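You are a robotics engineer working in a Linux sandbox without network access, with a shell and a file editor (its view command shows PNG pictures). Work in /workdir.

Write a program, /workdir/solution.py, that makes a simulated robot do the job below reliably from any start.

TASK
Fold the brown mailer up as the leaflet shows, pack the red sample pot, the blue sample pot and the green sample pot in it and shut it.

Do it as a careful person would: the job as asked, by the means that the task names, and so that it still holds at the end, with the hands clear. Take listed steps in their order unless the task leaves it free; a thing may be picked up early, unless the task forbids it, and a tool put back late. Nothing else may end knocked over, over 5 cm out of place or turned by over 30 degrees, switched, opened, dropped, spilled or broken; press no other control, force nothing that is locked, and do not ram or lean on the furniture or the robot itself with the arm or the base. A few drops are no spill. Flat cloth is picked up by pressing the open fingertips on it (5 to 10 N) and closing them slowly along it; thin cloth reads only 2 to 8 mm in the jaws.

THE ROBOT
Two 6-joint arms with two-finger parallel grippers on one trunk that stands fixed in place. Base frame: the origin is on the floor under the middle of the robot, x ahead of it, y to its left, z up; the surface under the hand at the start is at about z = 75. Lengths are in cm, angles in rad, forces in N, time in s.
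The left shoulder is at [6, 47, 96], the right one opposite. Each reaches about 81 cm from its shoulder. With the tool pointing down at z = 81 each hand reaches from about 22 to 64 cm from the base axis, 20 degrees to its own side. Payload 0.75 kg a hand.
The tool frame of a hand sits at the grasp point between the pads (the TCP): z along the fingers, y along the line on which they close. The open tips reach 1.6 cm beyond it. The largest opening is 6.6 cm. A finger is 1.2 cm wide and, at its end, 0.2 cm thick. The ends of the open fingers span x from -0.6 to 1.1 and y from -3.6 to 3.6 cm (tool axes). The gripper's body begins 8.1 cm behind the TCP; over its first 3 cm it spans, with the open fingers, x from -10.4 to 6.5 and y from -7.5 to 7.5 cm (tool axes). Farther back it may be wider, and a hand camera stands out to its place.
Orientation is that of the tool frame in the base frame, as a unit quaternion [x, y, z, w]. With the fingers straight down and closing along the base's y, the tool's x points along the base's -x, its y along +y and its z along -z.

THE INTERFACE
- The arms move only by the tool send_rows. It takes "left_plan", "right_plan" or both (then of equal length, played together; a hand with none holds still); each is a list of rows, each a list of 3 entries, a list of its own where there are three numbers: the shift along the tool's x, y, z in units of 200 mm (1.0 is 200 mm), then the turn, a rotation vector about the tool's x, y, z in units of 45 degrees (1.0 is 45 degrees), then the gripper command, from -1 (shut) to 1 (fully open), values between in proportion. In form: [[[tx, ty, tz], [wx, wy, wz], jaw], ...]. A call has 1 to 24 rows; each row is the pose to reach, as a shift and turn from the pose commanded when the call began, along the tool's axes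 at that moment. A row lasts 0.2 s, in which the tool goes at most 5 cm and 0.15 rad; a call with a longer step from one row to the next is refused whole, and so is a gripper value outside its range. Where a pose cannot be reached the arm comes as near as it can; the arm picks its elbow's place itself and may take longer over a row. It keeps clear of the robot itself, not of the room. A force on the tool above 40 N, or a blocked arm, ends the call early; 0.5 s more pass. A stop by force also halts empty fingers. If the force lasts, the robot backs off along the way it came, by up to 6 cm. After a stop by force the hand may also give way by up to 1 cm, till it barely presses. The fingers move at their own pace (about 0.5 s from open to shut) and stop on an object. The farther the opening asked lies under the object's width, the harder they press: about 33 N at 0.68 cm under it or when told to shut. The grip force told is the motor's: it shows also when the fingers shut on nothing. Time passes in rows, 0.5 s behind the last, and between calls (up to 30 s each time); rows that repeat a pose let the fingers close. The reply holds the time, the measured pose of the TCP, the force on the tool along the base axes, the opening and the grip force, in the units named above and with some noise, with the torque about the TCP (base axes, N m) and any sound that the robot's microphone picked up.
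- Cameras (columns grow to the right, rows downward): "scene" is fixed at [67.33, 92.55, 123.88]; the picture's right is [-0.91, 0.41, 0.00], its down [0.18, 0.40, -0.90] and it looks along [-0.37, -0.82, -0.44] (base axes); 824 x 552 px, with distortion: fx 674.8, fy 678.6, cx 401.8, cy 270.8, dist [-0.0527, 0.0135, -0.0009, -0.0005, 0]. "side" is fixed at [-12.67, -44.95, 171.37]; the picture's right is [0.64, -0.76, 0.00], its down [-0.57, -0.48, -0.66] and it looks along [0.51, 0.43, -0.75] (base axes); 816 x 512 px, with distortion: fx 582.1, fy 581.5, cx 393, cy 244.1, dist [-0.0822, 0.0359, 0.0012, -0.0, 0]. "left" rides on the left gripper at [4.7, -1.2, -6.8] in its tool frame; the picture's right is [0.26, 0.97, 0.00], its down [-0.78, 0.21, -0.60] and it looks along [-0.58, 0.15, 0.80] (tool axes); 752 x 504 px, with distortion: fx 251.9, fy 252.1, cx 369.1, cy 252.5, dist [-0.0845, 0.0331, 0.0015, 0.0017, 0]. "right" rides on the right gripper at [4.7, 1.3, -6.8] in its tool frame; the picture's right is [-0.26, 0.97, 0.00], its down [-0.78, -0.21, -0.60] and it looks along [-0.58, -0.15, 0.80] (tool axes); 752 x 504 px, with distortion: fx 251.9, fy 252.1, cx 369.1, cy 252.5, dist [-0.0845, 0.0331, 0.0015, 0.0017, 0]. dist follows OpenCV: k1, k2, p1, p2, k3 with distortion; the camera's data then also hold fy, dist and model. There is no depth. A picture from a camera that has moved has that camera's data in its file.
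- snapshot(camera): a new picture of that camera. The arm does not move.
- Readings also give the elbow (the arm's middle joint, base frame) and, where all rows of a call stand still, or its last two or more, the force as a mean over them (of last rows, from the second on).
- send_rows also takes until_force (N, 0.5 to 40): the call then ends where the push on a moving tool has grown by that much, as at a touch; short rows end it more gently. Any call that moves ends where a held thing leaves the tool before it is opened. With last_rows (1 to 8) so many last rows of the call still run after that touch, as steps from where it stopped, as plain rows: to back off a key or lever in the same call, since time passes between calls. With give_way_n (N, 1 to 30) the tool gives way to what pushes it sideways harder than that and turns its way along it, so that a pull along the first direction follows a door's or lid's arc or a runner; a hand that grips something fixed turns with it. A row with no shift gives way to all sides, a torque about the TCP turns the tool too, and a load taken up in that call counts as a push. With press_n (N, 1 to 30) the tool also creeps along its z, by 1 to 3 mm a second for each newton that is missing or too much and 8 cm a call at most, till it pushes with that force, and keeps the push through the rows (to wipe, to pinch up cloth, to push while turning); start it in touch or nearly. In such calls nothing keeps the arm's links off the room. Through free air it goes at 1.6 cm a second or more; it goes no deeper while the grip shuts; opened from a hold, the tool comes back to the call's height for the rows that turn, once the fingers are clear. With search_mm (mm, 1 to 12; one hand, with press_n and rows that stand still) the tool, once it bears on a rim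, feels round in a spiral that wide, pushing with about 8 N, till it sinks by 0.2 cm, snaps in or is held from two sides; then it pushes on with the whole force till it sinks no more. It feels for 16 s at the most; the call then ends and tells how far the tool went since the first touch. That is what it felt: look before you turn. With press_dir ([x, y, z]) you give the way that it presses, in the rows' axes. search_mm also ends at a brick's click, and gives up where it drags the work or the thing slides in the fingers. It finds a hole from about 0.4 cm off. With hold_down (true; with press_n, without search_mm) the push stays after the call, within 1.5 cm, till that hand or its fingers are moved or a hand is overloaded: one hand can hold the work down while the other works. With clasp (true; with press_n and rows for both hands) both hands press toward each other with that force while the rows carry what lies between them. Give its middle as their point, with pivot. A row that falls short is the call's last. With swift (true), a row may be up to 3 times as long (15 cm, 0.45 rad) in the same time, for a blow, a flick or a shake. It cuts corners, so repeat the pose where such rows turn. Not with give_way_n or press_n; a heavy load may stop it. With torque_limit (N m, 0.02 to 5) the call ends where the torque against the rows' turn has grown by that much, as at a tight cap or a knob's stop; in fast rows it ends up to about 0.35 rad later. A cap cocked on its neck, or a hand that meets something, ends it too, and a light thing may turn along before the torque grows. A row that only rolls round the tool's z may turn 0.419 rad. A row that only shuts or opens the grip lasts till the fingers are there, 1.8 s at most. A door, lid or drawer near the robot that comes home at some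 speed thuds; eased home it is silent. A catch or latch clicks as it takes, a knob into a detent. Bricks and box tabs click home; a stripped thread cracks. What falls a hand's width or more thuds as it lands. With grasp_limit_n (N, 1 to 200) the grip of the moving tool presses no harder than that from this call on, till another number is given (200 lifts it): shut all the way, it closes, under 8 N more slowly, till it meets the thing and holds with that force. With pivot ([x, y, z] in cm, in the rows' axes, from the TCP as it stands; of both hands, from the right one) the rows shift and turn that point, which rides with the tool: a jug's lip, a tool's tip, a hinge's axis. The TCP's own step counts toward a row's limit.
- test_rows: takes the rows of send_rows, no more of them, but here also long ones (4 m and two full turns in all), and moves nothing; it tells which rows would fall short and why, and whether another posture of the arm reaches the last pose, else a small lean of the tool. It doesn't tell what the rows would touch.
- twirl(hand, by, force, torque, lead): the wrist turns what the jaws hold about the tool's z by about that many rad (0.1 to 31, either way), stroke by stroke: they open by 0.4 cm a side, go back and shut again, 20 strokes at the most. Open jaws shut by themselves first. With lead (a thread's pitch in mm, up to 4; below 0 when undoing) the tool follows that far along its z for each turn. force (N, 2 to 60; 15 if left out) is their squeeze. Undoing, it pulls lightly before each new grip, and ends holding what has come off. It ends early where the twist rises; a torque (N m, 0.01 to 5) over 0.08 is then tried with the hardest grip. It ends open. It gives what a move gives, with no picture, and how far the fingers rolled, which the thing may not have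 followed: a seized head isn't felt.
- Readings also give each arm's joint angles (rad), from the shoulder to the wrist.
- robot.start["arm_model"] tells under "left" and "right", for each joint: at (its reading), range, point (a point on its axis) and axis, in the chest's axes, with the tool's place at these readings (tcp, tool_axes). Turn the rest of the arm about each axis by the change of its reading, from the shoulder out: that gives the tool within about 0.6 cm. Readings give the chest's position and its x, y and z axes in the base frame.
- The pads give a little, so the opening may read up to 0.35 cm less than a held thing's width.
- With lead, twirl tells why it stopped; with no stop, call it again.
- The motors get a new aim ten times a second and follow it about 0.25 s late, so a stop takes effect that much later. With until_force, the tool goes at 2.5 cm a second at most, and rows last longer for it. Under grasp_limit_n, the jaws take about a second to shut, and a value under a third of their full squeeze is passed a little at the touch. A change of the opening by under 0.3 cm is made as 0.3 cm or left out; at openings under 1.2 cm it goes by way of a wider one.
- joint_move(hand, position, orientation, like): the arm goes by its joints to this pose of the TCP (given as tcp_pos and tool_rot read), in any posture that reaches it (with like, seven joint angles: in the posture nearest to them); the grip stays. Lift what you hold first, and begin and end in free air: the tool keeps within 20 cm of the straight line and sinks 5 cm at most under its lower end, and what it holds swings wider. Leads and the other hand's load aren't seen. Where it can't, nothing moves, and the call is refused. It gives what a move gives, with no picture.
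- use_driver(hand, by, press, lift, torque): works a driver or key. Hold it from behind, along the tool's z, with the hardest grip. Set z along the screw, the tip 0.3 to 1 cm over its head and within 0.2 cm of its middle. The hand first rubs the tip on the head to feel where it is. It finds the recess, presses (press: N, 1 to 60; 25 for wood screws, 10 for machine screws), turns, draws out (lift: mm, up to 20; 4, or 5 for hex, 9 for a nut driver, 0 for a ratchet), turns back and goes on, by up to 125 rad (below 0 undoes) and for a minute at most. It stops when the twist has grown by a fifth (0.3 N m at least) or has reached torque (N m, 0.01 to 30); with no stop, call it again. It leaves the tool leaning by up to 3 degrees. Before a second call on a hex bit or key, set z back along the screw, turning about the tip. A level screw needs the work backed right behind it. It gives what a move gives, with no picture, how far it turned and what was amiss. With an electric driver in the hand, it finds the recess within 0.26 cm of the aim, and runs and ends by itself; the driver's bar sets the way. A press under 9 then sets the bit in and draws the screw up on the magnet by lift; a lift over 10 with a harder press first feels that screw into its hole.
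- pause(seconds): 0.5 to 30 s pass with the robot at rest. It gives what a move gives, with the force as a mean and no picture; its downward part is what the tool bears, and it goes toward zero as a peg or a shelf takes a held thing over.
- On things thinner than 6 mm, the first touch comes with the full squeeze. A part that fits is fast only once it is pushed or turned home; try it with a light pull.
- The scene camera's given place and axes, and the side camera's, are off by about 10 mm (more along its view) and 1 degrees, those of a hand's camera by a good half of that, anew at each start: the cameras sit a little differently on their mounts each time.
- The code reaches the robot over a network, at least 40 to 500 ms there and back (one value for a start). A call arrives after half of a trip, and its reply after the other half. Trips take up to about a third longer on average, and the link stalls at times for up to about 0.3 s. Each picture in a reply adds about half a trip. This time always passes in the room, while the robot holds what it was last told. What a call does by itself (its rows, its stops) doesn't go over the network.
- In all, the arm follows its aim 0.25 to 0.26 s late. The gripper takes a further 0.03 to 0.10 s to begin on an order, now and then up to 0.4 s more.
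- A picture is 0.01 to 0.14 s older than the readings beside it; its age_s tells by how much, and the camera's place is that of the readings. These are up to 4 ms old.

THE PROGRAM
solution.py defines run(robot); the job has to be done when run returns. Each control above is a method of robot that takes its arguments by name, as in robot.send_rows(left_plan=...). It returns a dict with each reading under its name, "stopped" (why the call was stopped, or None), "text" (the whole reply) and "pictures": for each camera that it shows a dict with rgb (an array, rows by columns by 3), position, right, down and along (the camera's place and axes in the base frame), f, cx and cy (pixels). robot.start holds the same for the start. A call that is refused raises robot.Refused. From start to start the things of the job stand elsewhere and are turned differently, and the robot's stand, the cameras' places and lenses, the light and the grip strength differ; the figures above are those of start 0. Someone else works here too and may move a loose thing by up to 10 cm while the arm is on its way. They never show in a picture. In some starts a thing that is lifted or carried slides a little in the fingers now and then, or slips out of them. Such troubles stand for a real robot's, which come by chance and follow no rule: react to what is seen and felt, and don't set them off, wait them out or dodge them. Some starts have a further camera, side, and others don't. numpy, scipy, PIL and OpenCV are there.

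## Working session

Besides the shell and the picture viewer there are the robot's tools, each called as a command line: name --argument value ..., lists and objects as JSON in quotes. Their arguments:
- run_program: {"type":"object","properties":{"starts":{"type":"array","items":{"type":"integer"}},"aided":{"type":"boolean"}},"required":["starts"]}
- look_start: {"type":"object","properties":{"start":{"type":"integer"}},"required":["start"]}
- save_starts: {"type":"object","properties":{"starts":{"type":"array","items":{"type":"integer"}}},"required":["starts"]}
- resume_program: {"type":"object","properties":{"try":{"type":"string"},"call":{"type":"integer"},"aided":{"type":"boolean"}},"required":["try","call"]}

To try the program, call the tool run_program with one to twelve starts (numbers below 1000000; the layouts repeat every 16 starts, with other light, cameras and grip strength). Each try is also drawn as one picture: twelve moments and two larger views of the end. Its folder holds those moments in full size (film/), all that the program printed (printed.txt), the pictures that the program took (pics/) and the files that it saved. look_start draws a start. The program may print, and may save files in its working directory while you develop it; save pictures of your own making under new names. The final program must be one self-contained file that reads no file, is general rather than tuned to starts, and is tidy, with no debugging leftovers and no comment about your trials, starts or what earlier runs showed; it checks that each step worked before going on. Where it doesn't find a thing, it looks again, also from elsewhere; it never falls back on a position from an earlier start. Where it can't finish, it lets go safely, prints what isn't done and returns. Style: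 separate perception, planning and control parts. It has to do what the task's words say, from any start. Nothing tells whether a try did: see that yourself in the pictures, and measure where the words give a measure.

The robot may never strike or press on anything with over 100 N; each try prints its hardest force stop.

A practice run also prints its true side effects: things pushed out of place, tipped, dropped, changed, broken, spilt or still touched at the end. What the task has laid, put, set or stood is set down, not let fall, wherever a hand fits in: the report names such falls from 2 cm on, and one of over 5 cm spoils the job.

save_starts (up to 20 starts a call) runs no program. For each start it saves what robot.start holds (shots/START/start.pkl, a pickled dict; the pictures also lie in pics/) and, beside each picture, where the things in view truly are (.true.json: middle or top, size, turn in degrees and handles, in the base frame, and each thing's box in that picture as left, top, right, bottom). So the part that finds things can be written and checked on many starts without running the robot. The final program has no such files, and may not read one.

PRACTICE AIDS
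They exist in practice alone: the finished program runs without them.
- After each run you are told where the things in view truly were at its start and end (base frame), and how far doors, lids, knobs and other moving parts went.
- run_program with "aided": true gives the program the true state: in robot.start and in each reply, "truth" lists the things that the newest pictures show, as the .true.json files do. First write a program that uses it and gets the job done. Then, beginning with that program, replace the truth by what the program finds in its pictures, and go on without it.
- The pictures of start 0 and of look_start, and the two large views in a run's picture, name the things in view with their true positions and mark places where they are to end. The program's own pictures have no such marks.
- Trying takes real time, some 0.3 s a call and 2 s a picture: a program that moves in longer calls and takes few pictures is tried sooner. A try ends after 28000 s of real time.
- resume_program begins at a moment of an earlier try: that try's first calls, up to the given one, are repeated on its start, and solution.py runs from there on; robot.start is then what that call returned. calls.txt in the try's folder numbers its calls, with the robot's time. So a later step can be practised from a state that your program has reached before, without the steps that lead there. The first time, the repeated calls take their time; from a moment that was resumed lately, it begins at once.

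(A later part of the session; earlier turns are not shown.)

```bash
cd /workdir; cat solution.py; wc -l src/*.py dev/harness.py; ls
```

```text
import sys; sys.path.insert(0,'/workdir/dev')
from harness import *
def run(robot):
    go(robot,[limit(1700),fixing,watching]+steps(0,14,3),keep=True)
   146 src/a_base.py
   243 src/b_model.py
   459 src/c_see.py
   667 src/d_plan.py
   247 src/e_move.py
   680 src/f_job.py
   197 dev/harness.py
  2639 total
dev
pics
runs
shots
solution.py
src
start0
tmp
```

```bash
cd /workdir; cat src/f_job.py
```

```text
# ======================================================================================
# The job
# ======================================================================================

class Job:
    PARKING = {"left": (27, 46, 99), "right": (27, -20, 101)}

    def __init__(self, robot):
        self.link = Link(robot)
        self.hands = {name: Hand(self.link, name) for name in HANDS}
        self.left, self.right = self.hands.values()
        self.room, self.holder, self.held_at, self.shapes = Room(self.hands), None, None, [{}]

    @property
    def mailer(self):
        return self.room.mailer

    def hand_on(self, side):
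        return self.hands[SIDE_NAMES[side]]

    def steps(self):
        steps = [("find the mailer", self.calibrate), ("find the pots", self.find_pots)]
        steps += [(f"raise the {wall} wall", partial(self.raise_wall, end)) for end, wall in END_NAMES.items()]
        for side in (-1, 1):
            steps += [(f"fold the {ear_name(end, side)} in", partial(self.fold_ear, end, side)) for end in END_NAMES]
            steps += [(f"fold and lock the {SIDE_NAMES[side]} wall", partial(self.lock_side, side))]
        steps += [(f"pack the {colour} pot", partial(self.pack, colour)) for colour in COLOURS]
        return steps + [("fold the tuck flap and the wings", self.fold_flaps), ("shut the lid", self.shut)]

    def attempt(self, step, tries=4):
        """Does a step, and after a trouble clears the hands, looks anew and tries again."""
        for count in range(tries):
            try:
                if count and self.room.board is not None:
                    self.look(self.left)
                    self.find_pots()
                step()
                return True
            except Trouble as trouble:
                print(f"Trouble: {trouble}.")
                self.clear_hands()
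        return False

    # ---- getting about

    def travel(self, hand, q, width=OPEN):
        if abs(hand.way.width - width) > 0.05:
            hand.change(width=width, rest=2)
        for posture in self.room.route(hand, q, width):
            for leg in straight_legs(hand.arm, hand.q, posture):
                hand.jump(leg)

    def begin(self, hand, *paths):
        """Brings the hand to the start of the first of these paths for which there is room; gives that path."""
        others, best = self.room.other(hand).balls(), (None, -0.2, None)
        for ways in paths:
            q, margin = self.room.best_posture(hand, ways, others)
            if margin > best[1]:
                best = (q, margin + 0.3, ways)
            if margin > 0.6:
                break
        q, _, ways = best
        if q is None:
            raise Trouble(f"the {hand.name} arm has no room for its path")
        self.travel(hand, q, ways[0].width)
        hand.trim()
        return ways

    def reach(self, hand, *paths):
        """Brings the hand exactly to the second way of one of these paths; gives the rest of that path."""
        ways = self.begin(hand, *paths)
        hand.follow(ways[1:2], step=1.0)
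        hand.settle()
        return ways[2:]

    def park(self, hand):
        q = hand.posture(pose(leaning(0, 0), self.PARKING[hand.name]), np.array([0, 0, 2, 0, 1, 0]))
        if np.abs(q - hand.q).max() > 0.05:
            self.travel(hand, q)

    def let_go(self, hand, distance=6.0):
        """Eases off, opens the fingers and draws them straight back."""
        hand.follow([Way(hand.tip(), hand.way.width)])
        hand.change(width=max(min(hand.width() + 3.3, OPEN), hand.way.width), rest=3)
        if hand is self.holder:
            self.holder = None
        hand.draw_back(distance)

    def clear_hands(self):
        """Sets the mailer down, lets go of it and takes both hands away, as far as that can be done."""
        if self.mailer is None:
            return
        for hand in sorted(self.hands.values(), key=lambda hand: hand is self.holder):
            if hand is self.holder:
                with suppress(Trouble):
                    self.carry(self.room.resting_place(self.mailer.place))
            if self.room.free_gap(hand, hand.width())(hand.joints()) < 1.5:
                try:
                    self.let_go(hand)
                except Trouble:
                    with suppress(Trouble):
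                        hand.shift(6 * UP)
        self.holder, self.room.mailer = None, self.mailer.placed(set_down(self.mailer.place))
        for hand in self.hands.values():
            with suppress(Trouble):
                self.park(hand)

    # ---- finding things

    def view(self, hand):
        view = self.link.view(hand.name)
        view.camera = hand.tip() @ hand.mount
        return view.hide(self.room.blinds(hand, hand.balls()))

    def view_from(self, hand, points, azimuths, leans, distances, attempt=0):
        """A picture of the points from the nearest fit viewpoint, or from a later one on a new attempt."""
        options = self.room.viewpoints(hand, points, azimuths, leans, distances, 32)
        if not options:
            raise Trouble(f"the {hand.name} hand finds no viewpoint")
        options.sort(key=lambda option: np.abs(option[1] - hand.q).sum() - 15 * option[0])
        self.travel(hand, options[min(8 * attempt, len(options) - 1)][1])
        self.link.wait(0.5)
        return self.view(hand)

    def find_blank(self):
        """Finds the flat blank roughly, in any camera."""
        for camera in ("scene", *HANDS, "scene"):
            view = self.link.view(camera).hide(np.vstack([hand.balls()[FINGER_BALLS:] for hand in self.hands.values()
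                                                          if hand.name != camera]))
            guess = search_mailer(view, Mailer(on_table(38, 15, 0)), span=28, turn=180, step=2.0)
            fit = fit_mailer([view], guess, camera_slack=sigmas_of(1, 2))
            if fit.match > 0.85 and fit.edges > 80:
                self.room.mailer = fit.mailer
                return
        raise Trouble("the mailer is not in sight")

    def calibrate(self):
        """Finds the cameras' mounts and the joints' offsets, with the flat blank as a target."""
        self.find_blank()
        for hand in self.hands.values():
            mount = find_mount(self.view(hand), hand.mount, hand.width())
            self.park(hand)
            mount = find_mount(self.view(hand), hand.mount, hand.width()) if mount is None else mount
            if mount is None:
                raise Trouble(f"the {hand.name} camera does not show its fingers")
            hand.mount = mount
        shots = [shot for hand in (self.right, self.left) for shot in self.shoot_blank(hand)]
        offsets, place, misfits = fit_offsets({n: h.arm for n, h in self.hands.items()}, shots, self.mailer.place)
        if misfits.max() > 2.5:
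            raise Trouble("the pictures of the blank do not agree")
        for name, hand in self.hands.items():
            hand.calibrate(offsets[name])
        self.room.mailer = Mailer(place)
        corner = at_height(66 * np.transpose(cos_sin(np.arange(30, 61, 3))), TAPS_HEIGHT)
        self.room.cooler = find_cooler(self.view_from(self.left, corner, (-15, 35), (50, 70), (28, 34)))

    def shoot_blank(self, hand):
        target, shots = self.mailer.point(4, 0, 0), []
        azimuths = (-150, 50) if hand is self.left else (0, 130)
        options = self.room.viewpoints(hand, self.mailer.points()[::20], azimuths, (0, 50), (26, 34), 80)
        for q in telling_postures(hand, [q for _, q in options], target, 9):
            self.travel(hand, q)
            self.link.wait(0.5)
            camera = locate_camera(self.view(hand), self.mailer)
            if camera is not None:
                shots.append((hand.name, hand.readings(), camera @ inverse(hand.mount)))
            if len(shots) == 5:
                self.park(hand)
                return shots
        raise Trouble(f"the {hand.name} camera does not see the blank well")

    def spot_pot(self, view, colour, near, half):
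        """Notes where a pot stands, if the picture shows it."""
        found = find_pot(view, colour, near, near[2], half)
        found = None if found is None else find_pot(view, colour, found, self.room.pot_top(found)[2], 4)
        if found is not None:
            self.room.pots[colour] = found
        return found is not None

    def find_pots(self):
        """Finds the pots that are not yet packed and the board that they stand on."""
        wanted = [colour for colour in COLOURS if not self.room.packed(colour)]
        if not wanted:
            return
        known = [self.room.pots[colour] for colour in wanted if colour in self.room.pots]
        target = np.mean(known, 0) if known else np.array([37.0, -12.0, TABLE + BOARD + POT_HEIGHT])
        around, missing = at_height(14 * np.transpose(cos_sin(np.arange(0, 360, 15))), 0), set(wanted)
        for attempt in range(5):
            view = self.view_from(self.right, target + around, (-30, 110), (0, 15), (26, 34), attempt)
            seen = [colour for colour in wanted if self.spot_pot(view, colour, target, 28)]
            missing -= set(seen)
            if seen:
                target = np.mean([self.room.pots[colour] for colour in seen], 0)
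                board = find_board(view, [self.room.pots[colour] for colour in seen])
                self.room.board = self.room.board if board is None else board
            if not missing and self.room.board is not None:
                for colour in seen:
                    self.spot_pot(view, colour, self.room.pots[colour], 4)
                return self.park(self.right)
        raise Trouble("the pots are not all in sight")

    def expect(self, *shapes):
        """Notes the shapes that the next look may find, the likeliest first."""
        self.shapes = list(shapes)

    def look(self, hand, azimuths=(-150, -30), leans=(10, 40)):
        """Measures where the mailer stands and how far the creases in question are folded."""
        self.room.mailer, turn = self.mailer.folded(self.shapes[0]), heading_of(self.mailer.place)
        hinges = {name: 4 for name, angle in self.mailer.angles.items() if 15 < angle < 80 or name in END_NAMES.values()}
        hinges |= {name: 15 for shape in self.shapes for name in shape}
        telling = [self.mailer.points([name])[::5] for name in self.shapes[0]]
        points = np.vstack([self.mailer.points()[::20], *telling])
        for attempt in range(4):
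            view = self.view_from(hand, points, np.add(azimuths, turn), leans, (27, 34), attempt)
            fit = recognise(view, [self.mailer.folded(shape) for shape in self.shapes], hinges,
                            HELD if self.holder else STANDING)
            if fit.match > 0.95 and fit.edges > 50:
                self.room.mailer, self.shapes = fit.mailer, [{}]
                return
        raise Trouble("the mailer does not look as it should")

    def look_from(self, side):
        self.look(self.hand_on(side), (-70 * side, -20 * side), (25, 55))

    # ---- the front and back walls

    def drag(self, goal):
        """Slides the flat blank toward a place under the left hand's open fingertips."""
        hand, places = self.left, self.room.drag_leg(goal)
        path = self.room.drag_path(hand, places)
        self.begin(hand, [Way(shifted(path[0], 4 * UP)), *map(Way, path)])
        hand.shift(-3 * UP)
        hand.touch_down(1.0, 2)
        sunk = UP * (hand.way.pose[2, 3] - path[0][2, 3])
        self.room.mailer = self.mailer.placed(places[-1])
        hand.rub([hand.way] * 4 + dragging([shifted(T, sunk) for T in path]), 6)
        hand.rub(subdivide(hand.way, [Way(shifted(hand.way.pose, hand.error() * [1, 1, 0]))], 0.5, 1), 6)
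        hand.let_up()

    def tow(self, goal):
        """Slides the mailer to a place by its upright lid."""
        hand, places = self.left, self.room.slide_route(goal)
        holds = [lid_hold(1, lean) for lean in (75, 65, 85)]
        ways = self.reach(hand, *([*placed(self.upright_lid(), hold), *(Way(place @ hold[-1].pose, 0.0) for place in places),
                                   *placed(goal, hold[:1])] for hold in holds))
        if hand.grip() < 0.1:
            raise Trouble("the fingers missed the lid")
        self.room.mailer = self.mailer.placed(goal).folded({"back": 88})
        hand.follow([Way(shifted(way.pose, 0.3 * UP), 0.0) for way in ways[:-1]], step=0.8, turn=0.04)
        hand.settle(0.2)
        hand.shift(-0.3 * UP)
        self.let_go(hand, 8.5)

    def slide(self, liked, work):
        """Slides the mailer till it lies where the work has room; gives the hold for that work."""
        for count in range(12):
            goal, hold = self.room.choose_place(liked, self.mailer.angles, work, staying=0.3 + 0.12 * count)
            if max(apart(goal, self.mailer.place)) < 0.05:
                return hold
            (self.tow if self.mailer.angles["back"] > 60 else self.drag)(goal)
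            self.look(self.left)
        raise Trouble("the mailer does not slide to its place")

    def pin(self, hold):
        ways = self.begin(self.right, placed(self.mailer.place, hold))
        self.right.follow([Way(shifted(ways[-1].pose, UP))])
        self.right.touch_down(1.0, 20)

    def lift_ear(self, end):
        """Lifts a flat left ear by its edge and holds it till it stays half up."""
        hand, outward, ear = self.left, self.mailer.direction(0, 1, 0), ear_name(end, 1)
        arc = placed(self.mailer.place, [ear_lift(end, angle) for angle in range(0, 96, 5)])
        start = shifted(arc[0].pose, 0.8 * outward)
        self.begin(hand, [Way(shifted(start, 4 * UP)), *arc])
        self.expect({ear: 50}, {ear: 25}, {ear: 0})
        hand.follow([Way(shifted(start, UP))])
        hand.touch_down(1.0, 0.5)
        hand.shift(-0.9 * outward, step=0.1, push=arc[0].push - 0.3 * UP)
        met = hand.tip()[:3, 3] - arc[0].pose[:3, 3]
        arc = [way._replace(pose=shifted(way.pose, met)) for way in arc]
        hand.follow(arc, step=0.4)
        self.link.wait(6)
        hand.follow(eased(arc[15:9:-1]))
        hand.shift(2 * outward)
        hand.shift(6 * UP)
        self.look(hand)

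    def swing_wall(self, end):
        hand, wall, ear, twin = self.left, END_NAMES[end], ear_name(end, 1), ear_name(end, -1)
        place, angles = self.mailer.place, self.mailer.angles
        swing, back = (placed(place, ways) for ways in (wall_swing(end, angles[wall]), wall_return(end)))
        grasps = [[ear_grasp(end, angles[wall], angles[ear] + off, out, 3) for out in (5, 0)] for off in (0, -6, 6, -11, 11)]
        self.reach(hand, *([*placed(place, grasp), *swing, *back] for grasp in grasps))
        self.expect({wall: 86, ear: 6, twin: -15}, *({wall: a, ear: e, twin: 0} for a in (0, 30, 60) for e in (10, 45)))
        if hand.grip() < 0.12:
            raise Trouble(f"the fingers missed the {ear}")
        hand.follow(swing, step=1.0, turn=0.08)
        self.link.wait(25)
        hand.follow(back[:-2], step=1.0)
< truncated lines 300-367 >
...), hold) for side in SIDE_NAMES
                          for hold in balanced_holds(side) + aside_holds(side)), key=margin)
        self.park(self.room.other(hand))
        self.take_hold(hand, hold, spot)
        self.put_down(spot)

    def hold_at(self, side, hold, goal, bent):
        """Has the other hand hold the mailer at a place for work on this side."""
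        hand, worker = self.hand_on(-side), self.hand_on(side)
        if self.holder:
            self.put_down(self.room.resting_place(goal))
        if self.room.best_posture(hand, placed(self.mailer.place, hold))[1] < 0.3:
            self.move_to(self.room.resting_place(goal))
        self.park(worker)
        self.take_hold(hand, hold, goal)
        self.carry(goal)
        self.room.mailer = self.mailer.folded(bent)
        self.check_hold(side)

    def check_hold(self, side):
        """Looks at the held mailer from this side, and puts it right where it has slid in the fingers."""
        for _ in range(3):
            self.look_from(side)
            distance, angle = apart(self.mailer.place, self.held_at)
            if distance < 1.2 and angle < 0.07:
                return
            self.carry(self.held_at)
        raise Trouble("the mailer does not follow the hand that holds it")

    # ---- the side walls

    def tip_up(self, side):
        """Raises this side of the mailer off the table, so that the hand there gets at its ears and under its strip."""
        if self.holder is self.hand_on(-side) and self.mailer.direction(0, side, 0)[2] > 0.12:
            return
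        shape, (tilt, bent) = self.mailer.angles, tipping(side, self.mailer.angles)
        paths = [ear_fold(end, side, shape[wall]) for end, wall in END_NAMES.items()]
        work = Work(self.hand_on(-side), balanced_holds(-side), self.hand_on(side), [*paths, strip_raise(side)])
        place, hold = self.room.choose_place((37, 17, 0), shape | bent, work, tilt)
        self.hold_at(side, hold, place, bent)

    def pinch_flap(self, hand, ways, width):
        """Pushes a flap over and pinches it toward its panel."""
        hand.insist([*ways, *[Way(ways[-1].pose, width)] * 2], self.room.other(hand), 4)

    @staticmethod
    def leave_flap(hand, ways):
        hand.follow(eased(ways[-1:]), rest=2)
        hand.follow(eased(ways[-2:-5:-1]), step=0.5)
        hand.draw_back(5)

    def push_ear(self, end, side):
        """The back wall is kept leaning out a little, so that its ear does not rub on the base."""
        hand, wall, ear = self.hand_on(side), END_NAMES[end], ear_name(end, side)
        angle = min(self.mailer.angles[wall], 84 if end > 0 else 90)
        ways = self.reach(hand, *(placed(self.mailer.place, ear_fold(end, side, angle, lean)) for lean in (64, 60, 56)))
        self.room.mailer = self.mailer.folded({wall: 88})
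        self.expect({ear: 92}, {ear: 60}, {ear: 25})
        self.pinch_flap(hand, ways, 1.2)
        self.link.wait(8)
        self.leave_flap(hand, ways)
        self.check_hold(side)

    def fold_ear(self, end, side):
        ear = ear_name(end, side)
        for _ in range(3):
            if self.mailer.angles[ear] < 80:
                self.tip_up(side)
                self.push_ear(end, side)
        if self.mailer.angles[ear] < 70:
            raise Trouble(f"the {ear} does not stay folded")

    def raise_strip(self, side):
        hand = self.hand_on(side)
        self.tip_up(side)
        ways = self.reach(hand, *(placed(self.mailer.place, strip_raise(side, lean)) for lean in (70, 66, 74)))
        self.expect(*(strip_shape(side, *angles) for angles in ((53, 80), (25, 35), (0, 0))))
        hand.follow(ways, step=1.0)
        self.link.wait(10)
        hand.follow(eased(ways[-2:2:-1]), step=1.0)
        hand.shift(self.mailer.direction(0, 4 * side, 1))
        self.look_from(side)

    def lower_side(self, side):
        """Sets this side down on the table; the right wall leans toward its hand, which is at the end of its reach."""
        shape, paths = self.mailer.angles | lying_flat(self.mailer.angles), [strip_grasp(side)]
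        if not self.mailer.stands(side):
            paths.append(strip_roll(side, *self.mailer.strip(side), tilt=20))
        work = Work(self.hand_on(-side), aside_holds(-side), self.hand_on(side), paths)
        tilt = turn_about(np.array([0, -STRIP_HINGE, 0]), [1, 0, 0], 9 if side < 0 else 0)
        place, hold = self.room.choose_place((35, 16, 10) if side < 0 else (38, 16, 0), shape, work, tilt)
        self.hold_at(side, hold, place, {})

    def right_back_wall(self):
        """A back wall that leans outward lifts its ear into the way of the side wall."""
        ways = self.reach(self.right, placed(self.mailer.place, wall_righting(self.mailer.angles["back"])))
        self.right.follow(ways, step=0.6)
        self.room.mailer = self.mailer.folded({"back": 88})

    def latched(self):
        """Whether both tabs of the wall in hand have been heard to click home."""
        return self.link.clicks >= 2

    def roll_strip(self, side):
        """Rolls the raised strip over, and waits for its creases to yield before the tabs meet the base."""
        hand, strip = self.hand_on(side), self.mailer.strip(side)
        ways = self.reach(hand, *(placed(self.mailer.place, strip_roll(side, *strip, tilt)) for tilt in (27, 20, 35)))
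        self.expect(*(strip_shape(side, *angles) for angles in ((90, 270), (52, 158), (53, 84))))
        hand.insist(ways[:-2], self.holder, 4)
        self.link.wait(8)
        hand.insist(ways[-2:], self.holder, 4)

    def grasp_strip(self, side):
        hand = self.hand_on(side)
        hand.follow(self.reach(hand, placed(self.mailer.place, strip_grasp(side))), step=0.8)
        self.expect(*(strip_shape(side, *angles) for angles in ((90, 270), (52, 158))))

    def seat_tabs(self, hand):
        """Pinches the inner wall against the outer one, then draws it down till its tabs click into their slots."""
        hand.follow([Way(hand.tip(), 0.0, 2 * UP)], rest=5)
        for _ in range(3):
            if hand.width() > PINCHED:
                hand.change(width=hand.width() + 1.0, push=np.zeros(3), rest=3)
                hand.change(width=0.0, push=2 * UP, rest=5)
        try:
            hand.squeeze(10)
            for force in (8, 12, 16, 16):
                height = apply(inverse(self.mailer.place), hand.tip()[:3, 3])[2]
                if not self.latched() and height > 0.8 and hand.width() < PINCHED + 0.05:
                    hand.follow([Way(hand.tip(), 0.0, -force * UP)], rest=6)
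            hand.follow([Way(hand.tip(), 0.0, -3 * UP)])
        finally:
            hand.squeeze(200, 3.0)
        self.let_go(hand)

    def lock_side(self, side):
        """Folds the outer wall up and rolls the inner wall over the ears into its slots."""
        for _ in range(4):
            if self.latched():
                break
            if self.mailer.strip(side)[0] < 35:
                self.raise_strip(side)
                continue
            self.lower_side(side)
            if self.mailer.stands(side):
                self.grasp_strip(side)
            else:
                if side < 0 and self.mailer.angles["back"] < 84:
                    self.right_back_wall()
                self.roll_strip(side)
            self.seat_tabs(self.hand_on(side))
            self.look_from(side)
        if not self.latched():
            raise Trouble(f"the tabs of the {SIDE_NAMES[side]} wall do not click home")
        self.room.mailer, self.link.clicks = self.mailer.folded(strip_shape(side, 90, 270)), 0

    # ---- the pots

    def make_room(self):
        """Leaves the tray standing free where the hands have room to pack and shut it."""
        unheld = [setting_down(pot_release(colour)) for colour in COLOURS]
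        work = Work(self.right, [wing_fold(-1)], self.left, [tuck_roll(), wing_fold(1)],
                    [*unheld, shutting(tray_shape() | {"tuck": 72})])
        liked = (37, max(17, self.room.board[:, 1].max() + 17), 5)
        place, _ = self.room.without(*COLOURS).choose_place(liked, self.mailer.angles, work)
        if self.holder or max(apart(place, self.mailer.place)) > 0.03:
            inside = {colour: apply(inverse(self.mailer.place), self.room.pots.pop(colour))
                      for colour in COLOURS if self.room.packed(colour)}
            if self.holder:
                self.put_down(place)
            if max(apart(place, self.mailer.place)) > 0.03:
                self.move_to(place)
            self.park(self.right)
            self.look(self.left)
            self.room.pots |= {colour: self.mailer.point(*pot) for colour, pot in inside.items()}

    def take_pot(self, hand, colour, ways):
        """Looks at the pot from just above it and takes it; False if it stands elsewhere by now."""
        planned = self.room.pots[colour]
        self.travel(hand, self.room.without(colour).best_posture(hand, ways)[0], POT_OPENING)
        hand.trim()
        hand.settle()
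        if not self.spot_pot(self.view(hand), colour, planned, 14):
            raise Trouble(f"the {colour} pot is not where it was")
        moved = self.room.pots[colour] - planned
        if np.linalg.norm(moved) > 1.2:
            return False
        hand.follow([Way(shifted(way.pose, moved), way.width) for way in ways[:2]], step=1.0)
        hand.settle()
        if not 3.2 < hand.grip() < 4.2:
            raise Trouble(f"the fingers missed the {colour} pot")
        return True

    def put_pot(self, hand, colour, release, rise):
        """Carries the held pot over and sets it down; where that fails, puts it back."""
        trail = [hand.way.pose, shifted(hand.way.pose, rise * UP)]
        del self.room.pots[colour]
        try:
            hand.follow([Way(trail[-1], 0.0)], step=1.0)
            route = self.room.pot_route(hand, release)
            hand.follow([Way(T, 0.0) for T in route], step=1.6, turn=0.08)
            trail += route
            if hand.width() < 3.2:
                raise Trouble(f"the {colour} pot slipped out of the fingers")
            hand.settle()
            if hand is self.left and not self.mailer_stays(hand):
                raise Trouble("the mailer has been moved")
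            hand.follow([Way(shifted(release, UP), 0.0)], step=1.0)
            hand.settle()
        except Trouble:
            hand.follow([Way(T, 0.0) for T in trail[::-1]], step=1.2, turn=0.08)
            raise
        else:
            hand.shift(-1.15 * UP, step=0.25)
        finally:
            self.room.pots[colour] = self.room.pot_top(hand.tip()[:3, 3])
            hand.change(width=POT_LOOSE, rest=3)
            hand.shift(7 * UP, step=1.0)

    def mailer_stays(self, hand):
        """Whether the mailer, seen past a held pot, is still where it was."""
        fit = fit_mailer([self.view(hand).hide(np.array([[*hand.tip()[:3, 3], 3.0]]))], self.mailer)
        return fit.match > 0.85 and apart(fit.mailer.place, self.mailer.place)[0] < 0.8

    def pack(self, colour):
        """The left hand packs the pot; one that it cannot reach is first set nearer by the right hand."""
        self.make_room()
        for _ in range(5):
            if self.room.packed(colour):
                return
            hand, ways = self.room.choose_transfer(colour)
            self.park(self.room.other(hand))
            if self.take_pot(hand, colour, ways):
                self.put_pot(hand, colour, ways[-1].pose, 8.0 if hand is self.left else 1.8)
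                if not self.spot_pot(self.view(hand), colour, self.room.pots[colour], 8):
                    raise Trouble(f"the {colour} pot is not where it was set down")
        raise Trouble(f"the {colour} pot does not get into the mailer")

    # ---- the lid

    def upright_lid(self):
        return self.mailer.carrying("lid", {"back": 90, "lid": 0})

    def roll_tuck(self):
        hand = self.left
        ways = self.reach(hand, *(placed(self.upright_lid(), tuck_roll(lean)) for lean in (84, 76, 92)))
        if hand.grip() < 0.1:
            raise Trouble("the fingers missed the tuck flap")
        hand.follow(ways[:-4], step=1.0)
        self.link.wait(10)
        hand.follow(ways[-4:-1], step=1.0)
        self.let_go(hand, 4)
        self.room.mailer = self.mailer.folded({"tuck": 72})

    def fold_wing(self, side):
        """Pinches a wing against the lid and presses the mailer down by it; gives the way back."""
        hand = self.hand_on(side)
        ways = self.reach(hand, *(placed(self.upright_lid(), wing_fold(side, lean)) for lean in (72, 64, 80)))
        self.room.mailer = self.mailer.folded({part_name(side, "wing"): 100})
        self.pinch_flap(hand, ways, 0.9)
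        if hand.grip() < 0.1:
            raise Trouble(f"the {part_name(side, 'wing')} is not between the fingers")
        hand.change(push=-8 * UP)
        return ways

    def fold_flaps(self):
        """Folds the tuck flap and the wings; one hand always holds the lid for the other."""
        self.make_room()
        self.expect({"lid": 0})
        self.look(self.left)
        wings, angles = [part_name(side, "wing") for side in SIDE_NAMES], self.mailer.angles
        self.expect(*({"lid": 0, "tuck": tuck, wings[0]: left, wings[1]: right}
                      for tuck in (72, 0) for left in (100, 0) for right in (100, 0)))
        if angles[wings[1]] > 30:
            self.fold_wing(-1)
        else:
            self.reach(self.right, *(placed(self.upright_lid(), lid_hold(-1, lean)) for lean in (75, 65)))
            if self.right.grip() < 0.1:
                raise Trouble("the fingers missed the lid")
            self.right.change(push=-8 * UP)
        if angles["tuck"] < 55:
            self.roll_tuck()
        left_way = self.fold_wing(1)
        self.let_go(self.right, 9)
        right_way = self.fold_wing(-1)
        self.link.wait(10)
        self.leave_flap(self.left, left_way)
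        self.leave_flap(self.right, right_way)
        self.park(self.right)
        self.look_from(1)
        if self.mailer.angles["tuck"] < 55 or min(self.mailer.angles[wing] for wing in wings) < 80:
            raise Trouble("the lid's flaps do not stay folded")

    def shut(self):
        hand, angles = self.left, self.mailer.angles
        ways = self.reach(hand, placed(self.mailer.place, shutting(angles)))
        self.expect(*({"back": 90, "lid": lid, "tuck": tuck} for lid, tuck in ((90, 90), (70, 95), (45, 72), (20, 72))))
        hand.follow(ways, step=0.5, turn=0.06)
        self.link.wait(25)
        hand.let_up()
        self.look(hand, (-110, -50), (60, 72))
        if self.mailer.angles["lid"] < 83:
            raise Trouble("the lid does not stay shut")
        self.park(hand)


def run(robot):
    job = Job(robot)
    steps = job.steps()
    for index, (_, step) in enumerate(steps):
        if not job.attempt(step):
            print("Not done: " + "; ".join(name for name, _ in steps[index:]) + ".")
            return
    print("The mailer is folded, packed and shut.")
```

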